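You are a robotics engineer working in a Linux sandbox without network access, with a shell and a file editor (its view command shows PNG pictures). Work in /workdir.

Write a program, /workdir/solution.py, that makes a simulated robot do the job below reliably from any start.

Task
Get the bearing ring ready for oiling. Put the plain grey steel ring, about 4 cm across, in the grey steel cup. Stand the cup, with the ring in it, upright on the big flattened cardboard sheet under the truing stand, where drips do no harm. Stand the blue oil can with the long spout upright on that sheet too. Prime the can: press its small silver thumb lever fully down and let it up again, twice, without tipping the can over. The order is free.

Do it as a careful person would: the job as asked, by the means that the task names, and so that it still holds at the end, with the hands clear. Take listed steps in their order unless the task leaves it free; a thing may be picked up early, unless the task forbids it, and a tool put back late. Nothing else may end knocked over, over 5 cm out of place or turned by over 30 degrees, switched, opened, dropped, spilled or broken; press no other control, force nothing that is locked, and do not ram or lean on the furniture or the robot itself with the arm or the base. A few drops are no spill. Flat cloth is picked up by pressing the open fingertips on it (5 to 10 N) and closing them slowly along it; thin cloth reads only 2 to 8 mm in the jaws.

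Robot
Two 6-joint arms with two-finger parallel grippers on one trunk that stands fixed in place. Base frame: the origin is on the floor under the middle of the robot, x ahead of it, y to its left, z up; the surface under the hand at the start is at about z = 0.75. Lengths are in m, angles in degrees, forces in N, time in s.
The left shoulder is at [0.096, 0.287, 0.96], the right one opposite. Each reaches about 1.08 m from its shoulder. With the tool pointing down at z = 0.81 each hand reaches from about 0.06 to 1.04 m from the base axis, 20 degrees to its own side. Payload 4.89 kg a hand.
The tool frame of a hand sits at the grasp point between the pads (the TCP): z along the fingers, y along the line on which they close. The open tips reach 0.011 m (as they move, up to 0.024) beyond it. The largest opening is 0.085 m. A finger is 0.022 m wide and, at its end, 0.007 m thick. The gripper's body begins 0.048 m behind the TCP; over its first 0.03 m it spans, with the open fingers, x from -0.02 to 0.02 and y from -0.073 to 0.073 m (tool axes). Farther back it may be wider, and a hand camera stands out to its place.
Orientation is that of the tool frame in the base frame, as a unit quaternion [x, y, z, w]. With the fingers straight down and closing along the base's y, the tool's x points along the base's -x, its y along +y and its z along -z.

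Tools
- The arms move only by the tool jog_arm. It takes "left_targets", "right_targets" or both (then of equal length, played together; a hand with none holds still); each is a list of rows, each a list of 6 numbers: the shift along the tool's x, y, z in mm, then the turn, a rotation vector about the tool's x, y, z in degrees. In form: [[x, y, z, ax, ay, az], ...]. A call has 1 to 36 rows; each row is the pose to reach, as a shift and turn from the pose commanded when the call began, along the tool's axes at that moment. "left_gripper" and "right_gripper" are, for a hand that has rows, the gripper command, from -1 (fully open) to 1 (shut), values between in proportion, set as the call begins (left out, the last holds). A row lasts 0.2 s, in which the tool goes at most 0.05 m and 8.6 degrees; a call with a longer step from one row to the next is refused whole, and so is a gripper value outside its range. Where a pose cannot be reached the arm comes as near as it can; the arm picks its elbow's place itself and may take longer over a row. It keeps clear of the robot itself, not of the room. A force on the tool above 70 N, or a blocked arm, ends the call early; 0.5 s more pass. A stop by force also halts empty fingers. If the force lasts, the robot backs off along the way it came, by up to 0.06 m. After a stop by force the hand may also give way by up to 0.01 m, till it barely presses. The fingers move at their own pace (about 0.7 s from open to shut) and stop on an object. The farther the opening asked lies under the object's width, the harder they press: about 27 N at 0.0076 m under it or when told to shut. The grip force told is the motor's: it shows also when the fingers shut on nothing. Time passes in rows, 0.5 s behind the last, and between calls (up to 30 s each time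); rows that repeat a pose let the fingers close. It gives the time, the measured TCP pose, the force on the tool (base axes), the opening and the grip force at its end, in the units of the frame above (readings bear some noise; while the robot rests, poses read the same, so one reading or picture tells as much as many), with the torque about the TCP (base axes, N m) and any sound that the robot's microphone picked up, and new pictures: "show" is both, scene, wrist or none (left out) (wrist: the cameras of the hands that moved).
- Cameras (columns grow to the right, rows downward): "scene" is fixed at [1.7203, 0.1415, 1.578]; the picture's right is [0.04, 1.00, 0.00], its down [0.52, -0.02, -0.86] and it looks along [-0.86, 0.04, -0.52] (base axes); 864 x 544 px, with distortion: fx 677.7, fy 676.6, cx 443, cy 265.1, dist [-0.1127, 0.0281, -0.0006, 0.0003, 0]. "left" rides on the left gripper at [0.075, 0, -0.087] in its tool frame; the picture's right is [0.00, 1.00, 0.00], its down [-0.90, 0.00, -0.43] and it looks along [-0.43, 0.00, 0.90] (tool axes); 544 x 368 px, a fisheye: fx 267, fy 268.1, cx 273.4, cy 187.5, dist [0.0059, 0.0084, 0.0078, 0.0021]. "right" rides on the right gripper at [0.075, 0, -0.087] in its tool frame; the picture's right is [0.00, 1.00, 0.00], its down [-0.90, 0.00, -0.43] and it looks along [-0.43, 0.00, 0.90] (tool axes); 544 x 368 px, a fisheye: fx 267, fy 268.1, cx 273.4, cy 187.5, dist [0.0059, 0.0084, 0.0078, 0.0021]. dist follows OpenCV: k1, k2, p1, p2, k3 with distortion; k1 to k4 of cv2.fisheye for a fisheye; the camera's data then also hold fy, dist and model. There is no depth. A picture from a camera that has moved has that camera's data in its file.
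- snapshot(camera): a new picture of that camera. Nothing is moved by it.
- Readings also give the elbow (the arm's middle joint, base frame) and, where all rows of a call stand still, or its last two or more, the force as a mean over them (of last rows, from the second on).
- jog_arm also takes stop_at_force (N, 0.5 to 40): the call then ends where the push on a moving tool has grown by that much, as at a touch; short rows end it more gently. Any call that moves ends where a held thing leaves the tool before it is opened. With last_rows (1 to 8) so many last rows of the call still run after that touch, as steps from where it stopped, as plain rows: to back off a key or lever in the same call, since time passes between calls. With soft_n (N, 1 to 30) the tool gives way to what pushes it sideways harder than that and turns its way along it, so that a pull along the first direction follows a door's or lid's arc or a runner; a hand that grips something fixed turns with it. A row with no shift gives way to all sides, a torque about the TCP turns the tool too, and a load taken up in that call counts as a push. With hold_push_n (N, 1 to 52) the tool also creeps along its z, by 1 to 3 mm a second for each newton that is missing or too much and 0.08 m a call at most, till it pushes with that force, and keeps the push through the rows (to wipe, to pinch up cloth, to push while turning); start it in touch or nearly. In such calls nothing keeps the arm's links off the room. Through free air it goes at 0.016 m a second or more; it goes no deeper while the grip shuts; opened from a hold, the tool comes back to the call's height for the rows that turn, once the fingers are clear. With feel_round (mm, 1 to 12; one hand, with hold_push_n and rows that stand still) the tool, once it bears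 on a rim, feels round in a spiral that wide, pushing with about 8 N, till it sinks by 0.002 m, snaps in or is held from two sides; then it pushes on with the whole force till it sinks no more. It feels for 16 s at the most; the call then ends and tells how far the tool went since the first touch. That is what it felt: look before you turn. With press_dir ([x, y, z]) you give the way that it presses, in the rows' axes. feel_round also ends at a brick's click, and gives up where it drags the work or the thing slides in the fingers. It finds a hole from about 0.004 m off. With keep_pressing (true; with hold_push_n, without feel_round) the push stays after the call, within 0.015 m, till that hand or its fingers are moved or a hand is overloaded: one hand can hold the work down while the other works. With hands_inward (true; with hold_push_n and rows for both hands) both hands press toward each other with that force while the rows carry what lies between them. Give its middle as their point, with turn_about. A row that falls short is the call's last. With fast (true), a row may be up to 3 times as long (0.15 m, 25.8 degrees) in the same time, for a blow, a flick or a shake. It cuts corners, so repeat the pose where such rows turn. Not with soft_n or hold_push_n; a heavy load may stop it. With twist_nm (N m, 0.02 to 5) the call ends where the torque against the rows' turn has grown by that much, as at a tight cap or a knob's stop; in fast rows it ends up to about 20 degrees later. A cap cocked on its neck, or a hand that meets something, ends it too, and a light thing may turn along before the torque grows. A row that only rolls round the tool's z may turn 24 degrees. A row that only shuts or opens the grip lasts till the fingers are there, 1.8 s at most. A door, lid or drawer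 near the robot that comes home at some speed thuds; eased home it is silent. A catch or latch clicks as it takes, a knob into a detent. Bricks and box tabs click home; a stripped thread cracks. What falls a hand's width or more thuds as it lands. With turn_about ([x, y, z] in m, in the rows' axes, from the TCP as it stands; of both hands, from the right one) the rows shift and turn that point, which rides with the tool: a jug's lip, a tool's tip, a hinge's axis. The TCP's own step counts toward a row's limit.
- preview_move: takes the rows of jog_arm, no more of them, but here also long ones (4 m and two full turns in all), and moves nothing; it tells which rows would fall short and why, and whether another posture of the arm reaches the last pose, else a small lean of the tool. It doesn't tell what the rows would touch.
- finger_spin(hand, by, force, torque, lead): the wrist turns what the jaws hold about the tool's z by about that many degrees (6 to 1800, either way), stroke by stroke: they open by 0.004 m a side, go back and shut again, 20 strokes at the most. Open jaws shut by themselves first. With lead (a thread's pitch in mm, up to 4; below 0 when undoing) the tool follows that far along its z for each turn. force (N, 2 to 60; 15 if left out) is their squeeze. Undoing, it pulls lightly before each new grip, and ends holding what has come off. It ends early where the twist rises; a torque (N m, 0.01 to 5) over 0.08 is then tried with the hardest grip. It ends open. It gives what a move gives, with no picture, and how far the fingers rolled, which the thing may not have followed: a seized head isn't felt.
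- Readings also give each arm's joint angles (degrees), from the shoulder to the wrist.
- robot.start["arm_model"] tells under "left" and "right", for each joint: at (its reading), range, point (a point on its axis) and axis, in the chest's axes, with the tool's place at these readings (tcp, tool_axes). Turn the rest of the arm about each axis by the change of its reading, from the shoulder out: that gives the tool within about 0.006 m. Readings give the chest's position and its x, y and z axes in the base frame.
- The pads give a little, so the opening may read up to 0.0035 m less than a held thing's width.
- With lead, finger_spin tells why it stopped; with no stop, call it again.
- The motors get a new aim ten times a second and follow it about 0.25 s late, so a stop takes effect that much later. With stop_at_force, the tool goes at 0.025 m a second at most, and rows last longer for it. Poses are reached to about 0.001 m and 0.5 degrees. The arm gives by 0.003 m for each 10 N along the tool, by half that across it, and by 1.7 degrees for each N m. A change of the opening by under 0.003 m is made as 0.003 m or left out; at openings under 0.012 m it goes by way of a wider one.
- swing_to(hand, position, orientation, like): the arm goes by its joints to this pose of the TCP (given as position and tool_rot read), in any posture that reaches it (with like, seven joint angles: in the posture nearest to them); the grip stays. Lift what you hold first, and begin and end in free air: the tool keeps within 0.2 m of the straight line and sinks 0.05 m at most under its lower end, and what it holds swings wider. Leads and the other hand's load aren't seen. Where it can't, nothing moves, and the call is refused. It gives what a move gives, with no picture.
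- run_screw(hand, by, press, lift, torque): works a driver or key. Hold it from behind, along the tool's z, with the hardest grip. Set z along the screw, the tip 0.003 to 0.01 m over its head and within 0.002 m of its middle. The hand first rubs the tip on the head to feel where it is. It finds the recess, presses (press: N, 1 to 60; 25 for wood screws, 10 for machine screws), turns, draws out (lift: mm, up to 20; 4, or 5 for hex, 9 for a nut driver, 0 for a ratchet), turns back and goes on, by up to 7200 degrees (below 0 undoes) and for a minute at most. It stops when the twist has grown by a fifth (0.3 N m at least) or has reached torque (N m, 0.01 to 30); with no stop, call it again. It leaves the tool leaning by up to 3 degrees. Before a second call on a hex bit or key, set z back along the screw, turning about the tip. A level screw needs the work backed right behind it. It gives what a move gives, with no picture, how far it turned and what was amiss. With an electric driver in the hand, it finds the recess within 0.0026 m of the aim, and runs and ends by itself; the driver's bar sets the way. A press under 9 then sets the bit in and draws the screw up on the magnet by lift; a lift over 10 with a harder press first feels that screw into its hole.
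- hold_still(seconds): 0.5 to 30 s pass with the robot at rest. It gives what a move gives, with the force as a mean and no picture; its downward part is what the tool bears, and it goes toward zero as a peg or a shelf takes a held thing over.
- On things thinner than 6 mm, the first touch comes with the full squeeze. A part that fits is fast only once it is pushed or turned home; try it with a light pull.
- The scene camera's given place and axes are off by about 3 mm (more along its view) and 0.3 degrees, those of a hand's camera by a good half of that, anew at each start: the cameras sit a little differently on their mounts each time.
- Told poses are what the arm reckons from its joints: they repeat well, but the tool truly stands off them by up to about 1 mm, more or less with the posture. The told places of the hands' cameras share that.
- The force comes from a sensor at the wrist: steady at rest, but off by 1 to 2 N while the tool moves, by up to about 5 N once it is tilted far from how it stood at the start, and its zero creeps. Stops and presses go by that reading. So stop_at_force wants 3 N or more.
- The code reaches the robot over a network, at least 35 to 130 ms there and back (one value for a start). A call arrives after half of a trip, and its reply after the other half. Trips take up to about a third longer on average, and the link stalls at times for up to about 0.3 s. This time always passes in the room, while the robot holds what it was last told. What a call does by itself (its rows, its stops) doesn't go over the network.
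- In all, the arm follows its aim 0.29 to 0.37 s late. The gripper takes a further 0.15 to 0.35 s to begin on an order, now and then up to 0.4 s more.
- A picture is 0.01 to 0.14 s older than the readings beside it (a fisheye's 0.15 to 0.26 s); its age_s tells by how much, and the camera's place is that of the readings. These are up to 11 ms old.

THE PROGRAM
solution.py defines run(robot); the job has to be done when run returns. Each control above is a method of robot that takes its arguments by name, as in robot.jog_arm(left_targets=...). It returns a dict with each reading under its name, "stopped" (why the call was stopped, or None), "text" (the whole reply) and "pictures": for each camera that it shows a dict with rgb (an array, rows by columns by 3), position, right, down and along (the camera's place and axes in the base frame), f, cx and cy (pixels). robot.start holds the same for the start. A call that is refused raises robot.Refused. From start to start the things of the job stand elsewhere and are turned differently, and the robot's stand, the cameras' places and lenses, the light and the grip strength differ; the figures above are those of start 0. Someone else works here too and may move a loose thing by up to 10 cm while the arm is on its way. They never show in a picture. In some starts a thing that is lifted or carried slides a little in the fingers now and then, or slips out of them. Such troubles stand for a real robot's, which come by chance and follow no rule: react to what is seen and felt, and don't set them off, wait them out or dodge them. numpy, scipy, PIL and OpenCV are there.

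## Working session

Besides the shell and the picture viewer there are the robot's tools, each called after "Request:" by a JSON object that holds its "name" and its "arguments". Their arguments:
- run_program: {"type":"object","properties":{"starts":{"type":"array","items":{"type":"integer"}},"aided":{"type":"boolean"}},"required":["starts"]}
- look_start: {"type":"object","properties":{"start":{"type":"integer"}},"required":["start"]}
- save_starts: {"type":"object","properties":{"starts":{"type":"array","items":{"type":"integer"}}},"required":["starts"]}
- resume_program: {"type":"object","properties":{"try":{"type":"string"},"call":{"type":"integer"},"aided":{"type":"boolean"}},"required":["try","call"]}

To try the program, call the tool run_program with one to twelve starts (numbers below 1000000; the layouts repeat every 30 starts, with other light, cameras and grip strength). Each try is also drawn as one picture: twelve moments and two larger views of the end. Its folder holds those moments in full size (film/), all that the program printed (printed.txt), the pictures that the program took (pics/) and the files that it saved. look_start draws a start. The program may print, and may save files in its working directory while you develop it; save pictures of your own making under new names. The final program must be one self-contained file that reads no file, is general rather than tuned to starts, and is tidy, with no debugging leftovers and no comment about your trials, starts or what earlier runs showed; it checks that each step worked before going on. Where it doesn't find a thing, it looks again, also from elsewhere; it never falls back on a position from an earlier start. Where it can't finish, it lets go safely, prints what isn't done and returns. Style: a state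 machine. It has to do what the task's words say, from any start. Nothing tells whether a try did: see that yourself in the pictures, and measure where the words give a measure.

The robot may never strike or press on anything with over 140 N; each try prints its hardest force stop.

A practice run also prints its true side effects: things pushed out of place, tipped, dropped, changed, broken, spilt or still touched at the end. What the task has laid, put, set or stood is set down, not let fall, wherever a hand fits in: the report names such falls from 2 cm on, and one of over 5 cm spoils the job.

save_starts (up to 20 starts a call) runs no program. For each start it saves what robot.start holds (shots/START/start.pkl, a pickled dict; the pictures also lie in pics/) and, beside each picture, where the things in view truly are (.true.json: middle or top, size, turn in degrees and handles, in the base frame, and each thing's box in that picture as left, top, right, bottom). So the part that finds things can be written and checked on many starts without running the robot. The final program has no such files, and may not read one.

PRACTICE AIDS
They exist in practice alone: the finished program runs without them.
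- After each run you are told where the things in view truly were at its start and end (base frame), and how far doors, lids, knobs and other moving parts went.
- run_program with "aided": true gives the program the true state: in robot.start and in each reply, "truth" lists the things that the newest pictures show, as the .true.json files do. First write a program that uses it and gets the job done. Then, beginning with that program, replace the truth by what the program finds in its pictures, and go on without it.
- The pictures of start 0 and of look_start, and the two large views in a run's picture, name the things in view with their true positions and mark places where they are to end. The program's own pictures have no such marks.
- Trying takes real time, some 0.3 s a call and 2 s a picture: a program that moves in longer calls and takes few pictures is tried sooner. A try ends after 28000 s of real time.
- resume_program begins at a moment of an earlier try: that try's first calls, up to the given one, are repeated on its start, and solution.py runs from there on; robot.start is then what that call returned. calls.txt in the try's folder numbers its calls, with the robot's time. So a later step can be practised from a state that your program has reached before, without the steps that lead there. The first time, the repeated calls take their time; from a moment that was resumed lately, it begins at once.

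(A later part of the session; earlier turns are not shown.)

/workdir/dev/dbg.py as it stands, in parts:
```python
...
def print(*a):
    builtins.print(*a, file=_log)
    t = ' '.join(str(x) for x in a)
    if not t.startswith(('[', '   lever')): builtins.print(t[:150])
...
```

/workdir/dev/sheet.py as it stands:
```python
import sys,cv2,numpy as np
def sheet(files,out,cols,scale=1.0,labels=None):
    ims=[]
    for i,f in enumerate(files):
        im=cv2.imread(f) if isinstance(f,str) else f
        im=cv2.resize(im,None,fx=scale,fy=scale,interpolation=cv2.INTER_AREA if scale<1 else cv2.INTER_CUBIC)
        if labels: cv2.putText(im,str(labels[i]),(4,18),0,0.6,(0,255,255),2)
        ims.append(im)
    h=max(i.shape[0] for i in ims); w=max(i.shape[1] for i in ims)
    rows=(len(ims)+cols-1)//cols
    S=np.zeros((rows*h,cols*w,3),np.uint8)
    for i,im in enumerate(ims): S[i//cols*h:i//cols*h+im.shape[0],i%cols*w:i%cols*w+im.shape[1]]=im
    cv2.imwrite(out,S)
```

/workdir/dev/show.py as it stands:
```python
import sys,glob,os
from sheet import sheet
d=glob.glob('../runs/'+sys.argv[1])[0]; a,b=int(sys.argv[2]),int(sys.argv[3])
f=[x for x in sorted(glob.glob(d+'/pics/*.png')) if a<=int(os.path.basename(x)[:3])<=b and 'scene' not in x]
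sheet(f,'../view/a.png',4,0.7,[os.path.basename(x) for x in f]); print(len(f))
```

```bash
cd /workdir; sed -n 481,962p solution.py
```

```text
@dataclass(frozen=True)
class Grip:
    """How a thing is taken from above and carried; heights are those of the TCP."""
    height: float           # while the thing stands on the bench
    look_from: float        # for the last look before taking it
    carry_at: float
    opening: float          # on the way down
    release: float          # opening that lets go
    holds: tuple            # least and greatest width read with the thing in the jaws
    twists: tuple           # yaws of the hand that will do, from the thing's heading
    shut_to: float = 0.0    # opening that grips
    aside: float = 0.0      # of the TCP from the thing's axis
    lean: float = 0.0

    def pose(self, xy, yaw, height):
        """The hand's poses for one or many places of the thing's axis."""
        rest = np.stack(np.broadcast_arrays(height, yaw, 0.0, self.lean), -1)
        return np.concatenate([xy + self.aside * unit(yaw + 90.0), rest], -1)

    def hand(self):
        """The fingers, their links, the body, the wrist and the camera as cylinders about the TCP."""
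        half = self.opening / 2
        pairs = ((half + 0.007, 0.013, -0.024), (half + 0.018, 0.02, 0.012), (0.05, 0.025, 0.045))
        return np.array([(0, side * aside, radius, bottom, 1) for aside, radius, bottom in pairs for side in (-1, 1)]
                        + [(0, 0, 0.055, 0.075, 1), (-0.075, 0, 0.035, 0.065, 1)])


ANY_YAW = tuple(range(-180, 180, 20))
GRIPS = {
    # Round the neck, with the camera on the lever's side; the jaws stay too wide to catch the spout.
    "can": Grip(0.111, 0.195, 0.136, WIDEST, WIDEST, (0.028, 0.039), (0, -8, 8, -16, 16), shut_to=0.029),
    # Across the outside, with the very fingertips, high enough to pass the cup's rim.
    "ring": Grip(0.024, 0.08, 0.105, 0.055, 0.042, (0.027, 0.038), ANY_YAW),
    # By the wall, leaning as the wall does.
    "cup": Grip(0.056, 0.14, 0.088, 0.036, 0.03, (0.001, 0.013), ANY_YAW, aside=0.046, lean=-7.0),
}


@dataclass(frozen=True)
class Plan:
    """Which arm takes a thing, at what yaw from the thing's heading, and where it brings it."""
    arm: Arm
    twist: float
    goal: np.ndarray

    @property
    def goal_yaw(self):
        """Near the sheet the camera has to stay on the robot's side, away from the truing stand."""
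        return float(np.clip(self.twist, -20.0, 20.0))


class Planner:
    """Finds a grip and a low way round the other things for one thing."""
    LEAST_GAP, EASY_GAP = 0.008, 0.045

    def __init__(self, name, thing, obstacles, ground):
        self.shape, self.grip = SHAPES[name], GRIPS[name]
        self.thing, self.obstacles, self.ground = thing, obstacles, ground

    def pick(self, plan, height=None):
        """The pose in which the hand takes the thing, or the same at another height."""
        height = self.grip.height + self.ground.level(self.thing.xy) if height is None else height
        return plan.arm.unwound(self.grip.pose(self.thing.xy, self.thing.heading + plan.twist, height))

    def place(self, plan, height):
        return plan.arm.unwound(self.grip.pose(plan.goal, plan.goal_yaw, height))

    def judge(self, plan, poses):
        """For poses of the laden hand: the gap to the other things, and how ill each pose suits; inf if it can't be."""
        xy, height, yaw = poses[..., :2], poses[..., 2], poses[..., 3]
        axis = xy - self.grip.aside * unit(yaw + 90.0)
        load = placed(self.shape, axis, yaw - plan.twist, height - self.grip.height)
        hand = placed(self.grip.hand(), xy, yaw, height)
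        gap = clearance(np.concatenate([load, hand], -2), self.obstacles)
        slack = plan.arm.slack(poses)
        cramped = sum(np.maximum(parts[..., 2] + 0.01 - self.ground.grid.read(self.ground.room, parts[..., :2]), 0.0)
                      .max(-1) for parts in (load, hand))
        cost = 2 * np.maximum(self.EASY_GAP - gap, 0.0) + np.maximum(0.04 - slack, 0.0) + 0.5 * cramped
        return gap, np.where((slack > 0) & self.ground.is_short_of_stand(xy), cost, np.inf)

    def plans(self, arms, goals):
        """The plans whose two ends are free and in reach, the best first; earlier arms and goals are preferred."""
        ranked = []
        for (a, arm), twist, (g, goal) in itertools.product(enumerate(arms), self.grip.twists, enumerate(goals)):
            plan = Plan(arm, twist, goal)
            ends = np.array([self.pick(plan), self.place(plan, self.grip.carry_at)])
            gap, cost = self.judge(plan, ends)
            turn = abs(ends[1, 3] - ends[0, 3]) + 2 * abs(plan.goal_yaw)
            if gap.min() > self.LEAST_GAP and np.isfinite(cost).all():
                ranked.append((cost.sum() + 0.0001 * turn + 0.01 * a + 0.008 * g, plan))
        return [plan for _, plan in sorted(ranked, key=lambda entry: entry[0])]

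    def route(self, plan):
        """The best carry in two straight legs that never go toward the bench's edge, as poses; None if none is free."""
        start, end = self.pick(plan, self.grip.carry_at), self.place(plan, self.grip.carry_at)
        shifts = np.arange(-0.25, 0.26, 0.05)
        corners = np.array([(start + end) / 2 + (x, y, 0, share * (end[3] - start[3]), 0, 0)
                            for x, y, share in itertools.product(shifts, shifts, (0.0, -0.5, 0.5))])
        corners = corners[corners[:, 0] > min(start[0], end[0]) - 0.005]
        gap, cost = self.judge(plan, np.concatenate([np.linspace(start, corners, 20), np.linspace(corners, end, 20)]))
        length = norm(corners[:, :2] - start[:2]) + norm(corners[:, :2] - end[:2])
        total = np.where(gap.min(0) > 0.5 * self.LEAST_GAP, length + 10 * cost.mean(0) + 3 * cost.max(0), np.inf)
        if not np.isfinite(total.min()):
            return None
        points = (start, corners[total.argmin()], end)
        return np.vstack([steps_between(a, b, norm(b[:2] - a[:2]), LADEN) for a, b in zip(points, points[1:])])

    def is_workable(self, plan):
        """Whether there is a route, and the robot reckons that the arm can go all the way."""
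        route = self.route(plan)
        if route is None:
            return False
        samples = route[np.linspace(0, len(route) - 1, 12).astype(int)]
        return plan.arm.can_follow(np.array([self.pick(plan, HOVER), self.pick(plan), *samples,
                                             self.place(plan, self.grip.height), self.place(plan, HOVER)]))


# ---------------------------------------------------------------- the job

class State(Enum):
    SURVEY = auto()
    CHOOSE = auto()
    PLAN = auto()
    AIM = auto()
    GRASP = auto()
    CARRY = auto()
    ALIGN = auto()
    SET_DOWN = auto()
    LET_GO = auto()
    CHECK = auto()
    AIM_AT_LEVER = auto()
    PRESS = auto()
    INSPECT = auto()
    FINISH = auto()
    END = auto()


STEPS = {
    "can": "stand the oil can on the sheet",
    "prime": "press the oil can's lever twice",
    "ring": "put the ring in the cup",
    "cup": "stand the cup on the sheet",
}
PRESSES = 2
MOST_SETBACKS = 10
# Rounds of places to look from, as (arm, x, y, height, tilt); each new survey takes the next round.
VANTAGES = (
    (("right", 0.45, -0.10, 0.40, -20), ("right", 0.42, -0.10, 0.40, 12),
     ("left", 0.45, 0.36, 0.40, -20), ("left", 0.42, 0.36, 0.40, 12)),
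    (("right", 0.42, -0.25, 0.36, 5), ("right", 0.42, 0.02, 0.36, 5),
     ("left", 0.42, 0.25, 0.36, 5), ("left", 0.42, 0.50, 0.36, 5)),
    (("right", 0.50, -0.15, 0.45, -10), ("right", 0.36, 0.10, 0.32, 10),
     ("left", 0.50, 0.10, 0.45, -10), ("left", 0.50, 0.45, 0.45, -10)),
)
# Places along the sheet's near edge, to the left of its bare middle, in order of preference; and the room needed.
SPOTS = {"can": ((-0.06, -0.03, -0.09), 0.08), "cup": ((0.10, 0.12, 0.07, -0.06, -0.09), 0.07)}
# Heights of the TCP over the can's foot with the shut fingers on the lever's pad, and the most force it is given.
LEVER_CLEAR, LEVER_UP, LEVER_DOWN, LEVER_FORCE = 0.162, 0.153, 0.1355, 62.0
# Height of the TCP at which the finger links meet the cup's rim, with the ring close over the cup's floor.
RING_IN_CUP = 0.04


class Job:
    """The state machine: each state is the method of that name, which returns the next state."""

    def __init__(self, robot):
        self.robot = robot
        self.arms = {side: Arm(robot, side) for side in ("left", "right")}
        self.arm = self.arms["left"]
        self.things, self.ground = {}, None
        self.vantages = itertools.cycle(VANTAGES)
        self.step, self.chosen, self.holding = "can", None, False
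        self.presses, self.inspected = 0, False
        self.setbacks, self.postponed = Counter(), Counter()

    def run(self):
        state = State.SURVEY
        while state is not State.END:
            try:
                state = getattr(self, state.name.lower())()
            except self.robot.Refused as refusal:
                self.setback(f"the robot refused a call ({refusal})")
                state = State.END if state is State.FINISH else State.FINISH
        for step in self.undone():
            print("Not done:", STEPS[step])
        if not self.undone():
            print("The ring is in the cup, the cup and the oil can stand on the sheet, and the can is primed.")

    # ---- what is known

    def stands_on_sheet(self, name):
        return (name in self.things and self.ground is not None
                and self.ground.on_sheet(self.things[name].xy, SHAPES[name][0, 2] + 0.005))

    def is_over_cup(self, xy, margin=0.0):
        return "cup" in self.things and norm(xy - self.things["cup"].xy) < CUP_FOOT + margin

    def ring_is_in_cup(self):
        return "ring" in self.things and self.is_over_cup(self.things["ring"].xy)

    def undone(self):
        done = {"can": self.stands_on_sheet("can"), "prime": self.presses >= PRESSES,
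                "ring": self.ring_is_in_cup(), "cup": self.stands_on_sheet("cup")}
        return [step for step in STEPS if not done[step]]

    def cylinders(self, names):
        return np.vstack([np.empty((0, 5))] + [placed(SHAPES[name], thing.xy, thing.heading)
                                               for name, thing in self.things.items() if name in names])

    def planner(self):
        load = {"cup", "ring"} if self.step == "cup" and self.ring_is_in_cup() else {self.step}
        return Planner(self.step, self.things[self.step], self.cylinders(set(SHAPES) - load), self.ground)

    def has_hold(self):
        least, most = GRIPS[self.step].holds
        return least < self.arm.read("width") < most and self.arm.read("grasp_force") > LEAST_SQUEEZE

    def note(self, name, thing):
        if thing:
            self.things[name] = thing
        else:
            self.things.pop(name, None)

    def setback(self, reason, weight=1):
        print(f"While trying to {STEPS[self.step]}: {reason}.")
        self.setbacks[self.step] += weight

    # ---- ways of looking and reaching

    def use(self, arm):
        """Work with this arm, the other one being out of the way."""
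        self.arm = arm
        for other in self.arms.values():
            if other is not arm:
                other.park()

    def observe(self, name, xy):
        """Look for the thing about a place and note where it is; a ring in the cup is noted along with the cup."""
        view, had_ring = self.arm.look(), self.ring_is_in_cup()
        thing = FINDERS[name](view, around(xy, 0.14))
        self.note(name, thing)
        if name == "cup" and not self.holding:
            ring = thing and find_ring_in_cup(view, thing, self.ground.level(thing.xy))
            if ring or had_ring:
                self.note("ring", ring)
        return thing

    def visit(self, name):
        """Look at a known thing from straight above, with an arm that reaches it easily."""
        thing = self.things[name]
        pose = upright(thing.xy, HOVER, thing.heading)
        self.use(max(self.arms.values(), key=lambda arm: min(arm.slack(arm.unwound(pose)), 0.03)
                     + 0.001 * (arm is self.arm)))
        self.arm.travel(pose)
        return self.observe(name, thing.xy)

    def reach_for_can(self, pick):
        """Go down past the spout in stages, since a finger on it would tip the can before the touch is felt."""
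        for height in (0.16, 0.125):
            if not self.arm.feel(at_height(pick, height)):
                return False
            bodies = can_bodies(self.arm.look(), around(pick[:2], 0.03))
            if not any(norm(body.xy - pick[:2]) < 0.012 for body in bodies):
                return False
        return self.arm.feel(pick)

    def reach_for_ring(self, pick):
        """The fingertips reach farther as they shut, so their height is taken from a touch on the ground."""
        touched = not self.arm.feel(at_height(pick, pick[2] - 0.012)) and self.arm.pose[2] < pick[2]
        return touched and self.arm.move(at_height(pick, self.arm.pose[2] + 0.0045), FEELING)

    def reach_for_cup(self, pick):
        """Put the fingers astride the wall and see that it is the side of the cup that was meant."""
        return self.arm.feel(pick) and shows_rim_about(self.arm.look(), self.things["cup"].xy)

    # ---- states

    def survey(self):
        """Look over the bench from several places for whatever is missing."""
        views = []
        for side, x, y, height, tilt in next(self.vantages):
            self.use(self.arms[side])
            self.arm.travel(np.array([x, y, height, 0.0, tilt, 0.0]))
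            views.append(self.arm.look())
        for name in [name for name in FINDERS if name not in self.things]:
            sightings = [(FINDERS[name](view, BENCH_AREA), view.eye[:2]) for view in views]
            ranked = [(thing.quality / (1 + norm(thing.xy - eye)), thing) for thing, eye in sightings if thing]
            self.note(name, max(ranked, key=lambda entry: entry[0], default=(0, None))[1])
        if self.ground is None:
            ground = Ground(views, self.cylinders(SHAPES))
            self.ground = ground if ground.has_sheet else None
        if self.ground and "cup" in self.things and "ring" not in self.things:
            self.visit("cup")
        return State.CHOOSE

    def choose(self):
        """Take up the first step that is still open, after a survey if something that it needs is missing."""
        steps = [step for step in self.undone() if self.setbacks[step] < MOST_SETBACKS
                 and (step != "prime" or self.stands_on_sheet("can"))]
        if not steps:
            return State.FINISH if self.inspected or self.undone() else State.INSPECT
        self.step, self.inspected = min(steps, key=self.postponed.__getitem__), False
        needed = ["can", "cup"] + ["ring"] * (self.step == "ring")
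        missing = [name for name in needed if name not in self.things] + ["sheet"] * (self.ground is None)
        if missing:
            self.setback(f"the {missing[0]} has to be looked for again", 2)
            given_up = self.setbacks[self.step] >= MOST_SETBACKS and missing != ["ring"]
            return State.FINISH if given_up else State.SURVEY
        return State.AIM_AT_LEVER if self.step == "prime" else State.PLAN

    def plan(self):
        """Choose arm, grip and goal. Where no arm can do it all, one brings the thing to where the other reaches."""
        planner = self.planner()
        goals = [self.things["cup"].xy] if self.step == "ring" else self.ground.sheet_spots(*SPOTS[self.step])
        relays = [xy for xy in self.ground.bench_spots() if norm(xy - planner.thing.xy) > 0.12]
        arms = sorted(self.arms.values(), key=lambda arm: arm is not self.arm)
        for places in (goals, relays):
            for plan in planner.plans(arms, places)[:40]:
                self.use(plan.arm)
                if planner.is_workable(plan):
                    self.chosen = plan
                    return State.AIM
        self.setback("there is no free way", 2)
        self.postponed[self.step] += 1
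        return State.CHOOSE

    def aim(self):
        """Come down over the thing, making sure on the way that it is where it was seen."""
        for go, height in ((self.arm.travel, HOVER), (self.arm.feel, GRIPS[self.step].look_from)):
            before = self.things[self.step]
            if not go(self.planner().pick(self.chosen, height)):
                self.setback("the arm did not get over it")
                return State.CHOOSE
            thing = self.observe(self.step, before.xy)
            if not thing or norm(thing.xy - before.xy) > 0.015 or abs(wrap(thing.heading - before.heading)) > 6.0:
                self.setback("it is not where it was seen before")
                return State.CHOOSE
        return State.GRASP

    def grasp(self):
        """Feel the way down, shut the fingers and check their hold."""
        arm, grip, pick = self.arm, GRIPS[self.step], self.planner().pick(self.chosen)
        reach = {"can": self.reach_for_can, "ring": self.reach_for_ring, "cup": self.reach_for_cup}[self.step]
        arm.set_opening(grip.opening)
        if not (arm.move(at_height(pick, grip.look_from)) and reach(pick)):
            self.setback("on the way down it was not where it should be")
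            return State.LET_GO
        arm.set_opening(grip.shut_to)
        if not self.has_hold():
            self.setback("the fingers did not get hold of it")
            return State.LET_GO
        self.holding = True
        return State.CARRY

    def carry(self):
        """Lift the thing a little and bring it slowly over its goal, stopping if it catches on anything."""
        planner = self.planner()
        route = planner.route(self.chosen)
        lifted = route is not None and self.arm.move(planner.pick(self.chosen, planner.grip.carry_at), LADEN)
        arrived = lifted and self.has_hold() and self.arm.follow(route, stop_at_force=SNAG_FORCE)
        if not self.has_hold():
            self.setback("it slipped out of the fingers")
            return State.LET_GO
        if not arrived:
            self.setback("the carry was cut short")
        return State.ALIGN if self.step == "ring" and self.is_over_cup(self.arm.pose[:2], 0.03) else State.SET_DOWN

    def align(self):
        """Look at the cup with the ring in hand and bring the ring over its middle; failing that, bring it back."""
        arm, height, yaw = self.arm, GRIPS["ring"].carry_at, self.chosen.goal_yaw
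        expected, cup = self.things["cup"].xy, None
        for ahead in (0.04, -0.04, 0.12):
            pose = upright(expected + ahead * unit(yaw), height, yaw)
            if not cup and self.has_hold() and self.ground.is_short_of_stand(pose[:2]) and arm.move(pose, LADEN):
                cup = self.observe("cup", expected)
        if cup and norm(cup.xy - expected) > 0.015 and self.setbacks["ring"] < MOST_SETBACKS:
            self.setback("the cup is not where it was seen before")
            return State.ALIGN
        if not (cup and arm.move(upright(cup.xy, height, yaw), LADEN)) and self.has_hold():
            self.setback("the cup is out of sight or out of reach")
            arm.move(self.planner().pick(self.chosen, height), LADEN)
        if not self.has_hold():
            self.setback("it slipped out of the fingers")
            return State.LET_GO
        return State.SET_DOWN

    def set_down(self):
        """Lower the thing till it, or the hand on the cup's rim, is felt to bear."""
        arm, start = self.arm, self.arm.pose
        arm.feel(at_height(start, GRIPS[self.step].height - 0.008))
        if self.step == "ring" and self.has_hold():
            if arm.pose[2] > RING_IN_CUP + 0.012 and "cup" in self.things and self.setbacks["ring"] < MOST_SETBACKS:
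                self.setback("the hand did not go into the cup")
                arm.move(start, LADEN)
                return State.ALIGN
            # The finger links spread as they open, so they are taken off the rim first.
            arm.move(at_height(arm.pose, arm.pose[2] + 0.0015), FEELING)
        return State.LET_GO

    def let_go(self):
        """Open the fingers where they are and draw them straight up."""
        self.arm.set_opening(max(GRIPS[self.step].release, self.arm.read("width")))
        self.holding = False
        self.arm.rise()
        self.arm.set_opening(WIDEST)
        return State.CHECK

    def check(self):
        """See where the thing is now."""
        pose = self.arm.pose
        xy = pose[:2] - GRIPS[self.step].aside * unit(pose[3] + 90.0)
        self.arm.travel(upright(xy, HOVER, pose[3]))
        if self.step == "ring" and self.is_over_cup(xy, 0.06):
            self.observe("cup", xy)
        if not (self.step == "ring" and self.ring_is_in_cup()):
            self.observe(self.step, xy)
        if self.step in self.undone():
            self.setbacks[self.step] += 0.5
        return State.CHOOSE

    def aim_at_lever(self):
        """Look at the can from close above and bring the shut fingers over the lever's pad."""
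        before = self.things["can"]
        can = self.visit("can")
        if not can or norm(can.xy - before.xy) > 0.025 or not self.stands_on_sheet("can"):
            self.setback("the can is not where it was seen before")
            return State.CHOOSE
        over_pad = upright(can.xy - PAD_BEHIND * unit(can.heading), HOVER, can.heading)
        self.arm.set_opening(0.0)
        if self.arm.move(over_pad) and self.arm.feel(at_height(over_pad, SHEET_THICKNESS + LEVER_CLEAR)):
            return State.PRESS
        self.setback("the fingers did not get to the lever")
        self.arm.rise()
        self.arm.set_opening(WIDEST)
        return State.CHOOSE

    def press(self):
        """Ease the lever down till it stands against its stop, then let it up and feel that it follows."""
        arm, stride = self.arm, 0.003
        unloaded, pushed = arm.push(0.0, 2), 0.0
        height, force, at_stop, astray = LEVER_CLEAR, 0.0, False, False
        while not (at_stop or astray):
            last_height, last_force = height, force
            force = arm.push(stride, 8 if height < LEVER_DOWN + 0.005 else 2) - unloaded
            height, pushed = arm.pose[2] - SHEET_THICKNESS, pushed + stride
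            at_stop = height < LEVER_DOWN + 0.005 and last_height - height < 0.3 * stride and force > last_force + 4.0
            missed = height < LEVER_DOWN - 0.007 or (height < LEVER_UP - 0.007 and force < 1.5)
            astray = missed or force > LEVER_FORCE or pushed > 0.07 or arm.reply["stopped"]
        followed = False
        for _ in range(math.ceil(pushed / (2 * stride))):
            force = arm.push(-2 * stride, 3) - unloaded
            followed = followed or (arm.pose[2] - SHEET_THICKNESS > LEVER_UP - 0.008 and force > 1.5)
        arm.rise()
        arm.set_opening(WIDEST)
        if not at_stop:
            self.setback("the lever's stop was not felt", 3)
        elif not followed:
            self.setback("the lever did not come up again", MOST_SETBACKS)
        else:
            self.presses += 1
        return State.CHOOSE

    def inspect(self):
        """A last look at the cup with the ring and at the can."""
        self.visit("cup")
        self.visit("can")
        self.inspected = True
        return State.CHOOSE

    def finish(self):
        """Put down whatever is still held and take both hands away."""
        if self.holding:
            self.arm.feel(at_height(self.arm.pose, GRIPS[self.step].height - 0.008))
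            self.let_go()
        for arm in self.arms.values():
            arm.park()
        return State.END


def run(robot):
    Job(robot).run()
```

```bash
cd /workdir/dev; python show.py '022_start83' 110 175; cp ../view/a.png ../view/b.png; python - <<'E'
import glob,os
from sheet import sheet
f=[]
for s in (75,81,79):
    fs=[x for x in sorted(glob.glob(f'../runs/022_start{s}/pics/*.png')) if 'scene' not in x and int(os.path.basename(x)[:3])>=100]
    print(s,[os.path.basename(x) for x in fs])
    f+=fs[:8]
sheet(f,'../view/a.png',4,0.6,[x.split('/')[2][4:]+' '+os.path.basename(x) for x in f])
E
md5sum ../solution.py ../runs/022_start*/solution.py | awk '{print $1}' | sort | uniq -c
```

```text
4
75 ['121_left.png', '126_left.png', '139_left.png', '142_left.png', '147_left.png', '160_left.png', '170_left.png', '173_left.png', '177_left.png', '182_left.png', '194_left.png', '196_left.png', '198_left.png']
81 ['118_left.png', '123_left.png', '136_left.png', '139_left.png', '144_left.png', '156_left.png', '166_left.png', '169_left.png', '173_left.png', '178_left.png', '191_left.png', '193_left.png', '196_left.png']
79 ['126_left.png', '131_left.png', '135_left.png', '138_left.png', '143_left.png', '157_left.png', '167_left.png', '170_left.png', '173_left.png', '179_left.png', '190_left.png', '193_left.png', '195_left.png']
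     13 27bf0b27deaa6000eb38cd81850bfb47
```

View /workdir/view/b.png

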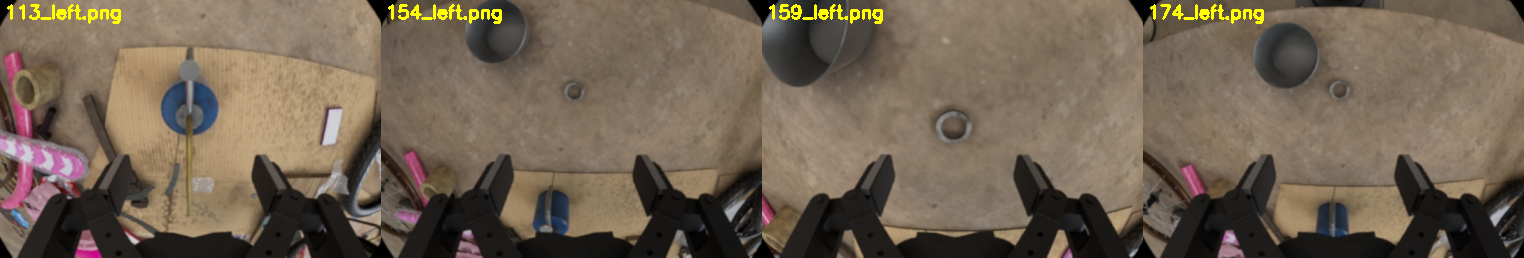

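View /workdir/view/a.png

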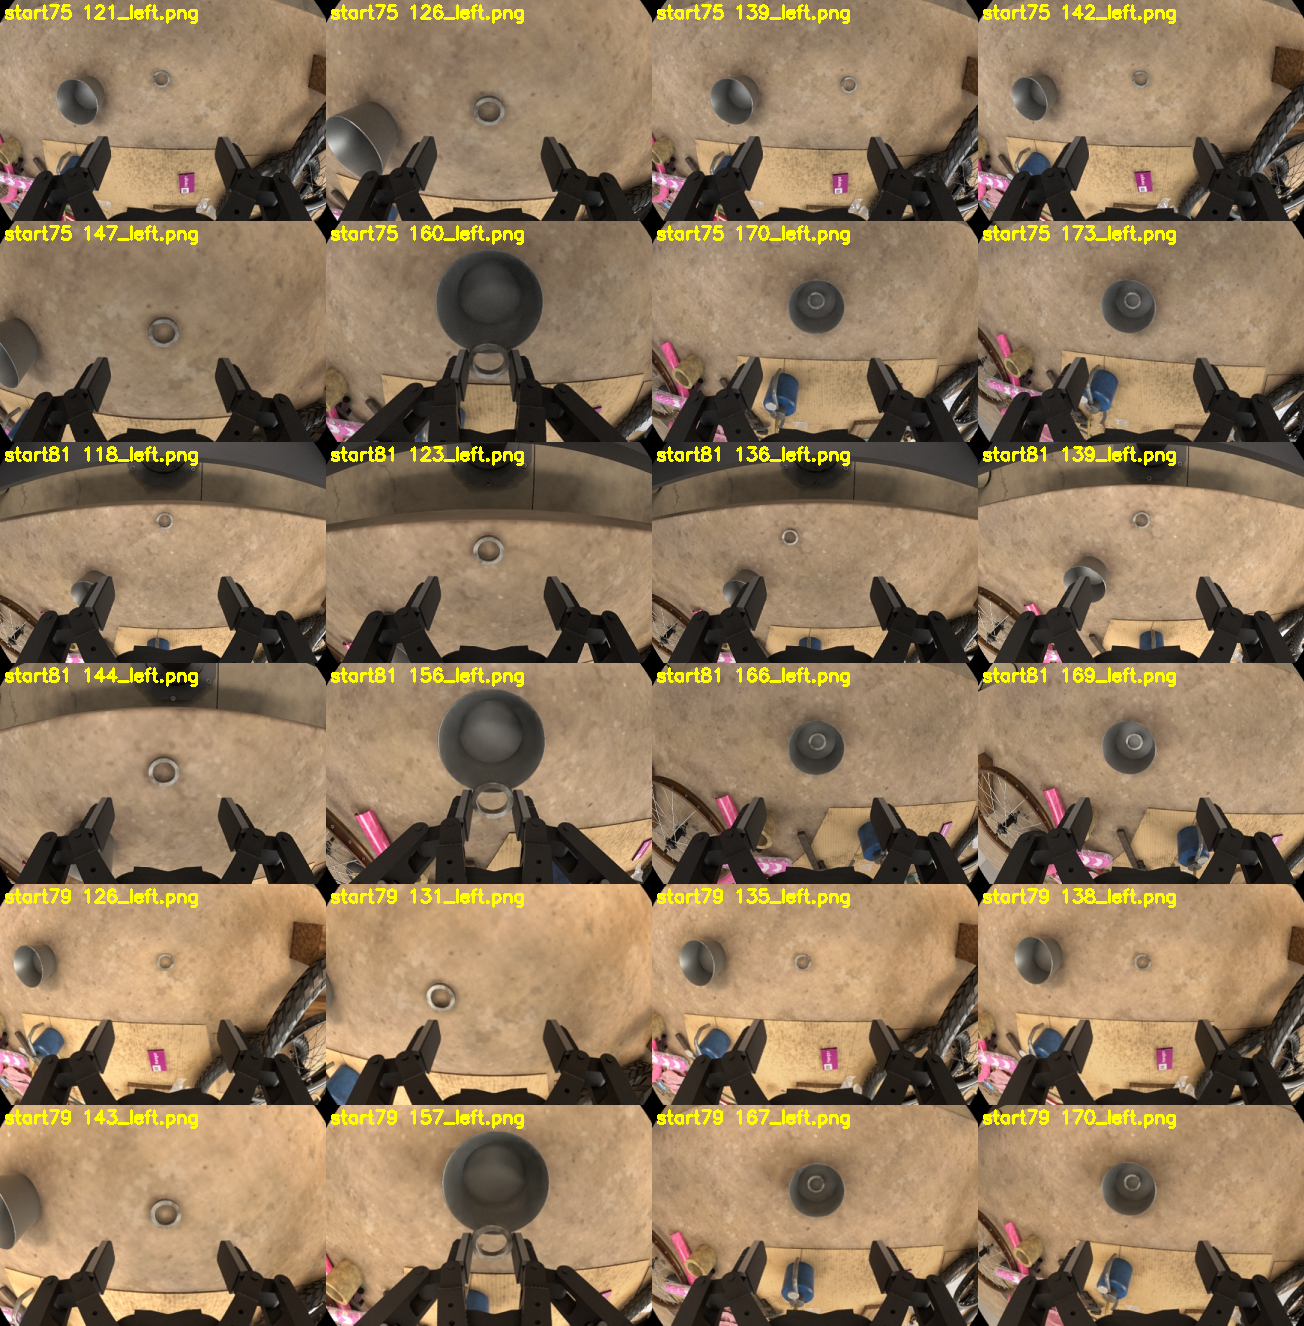

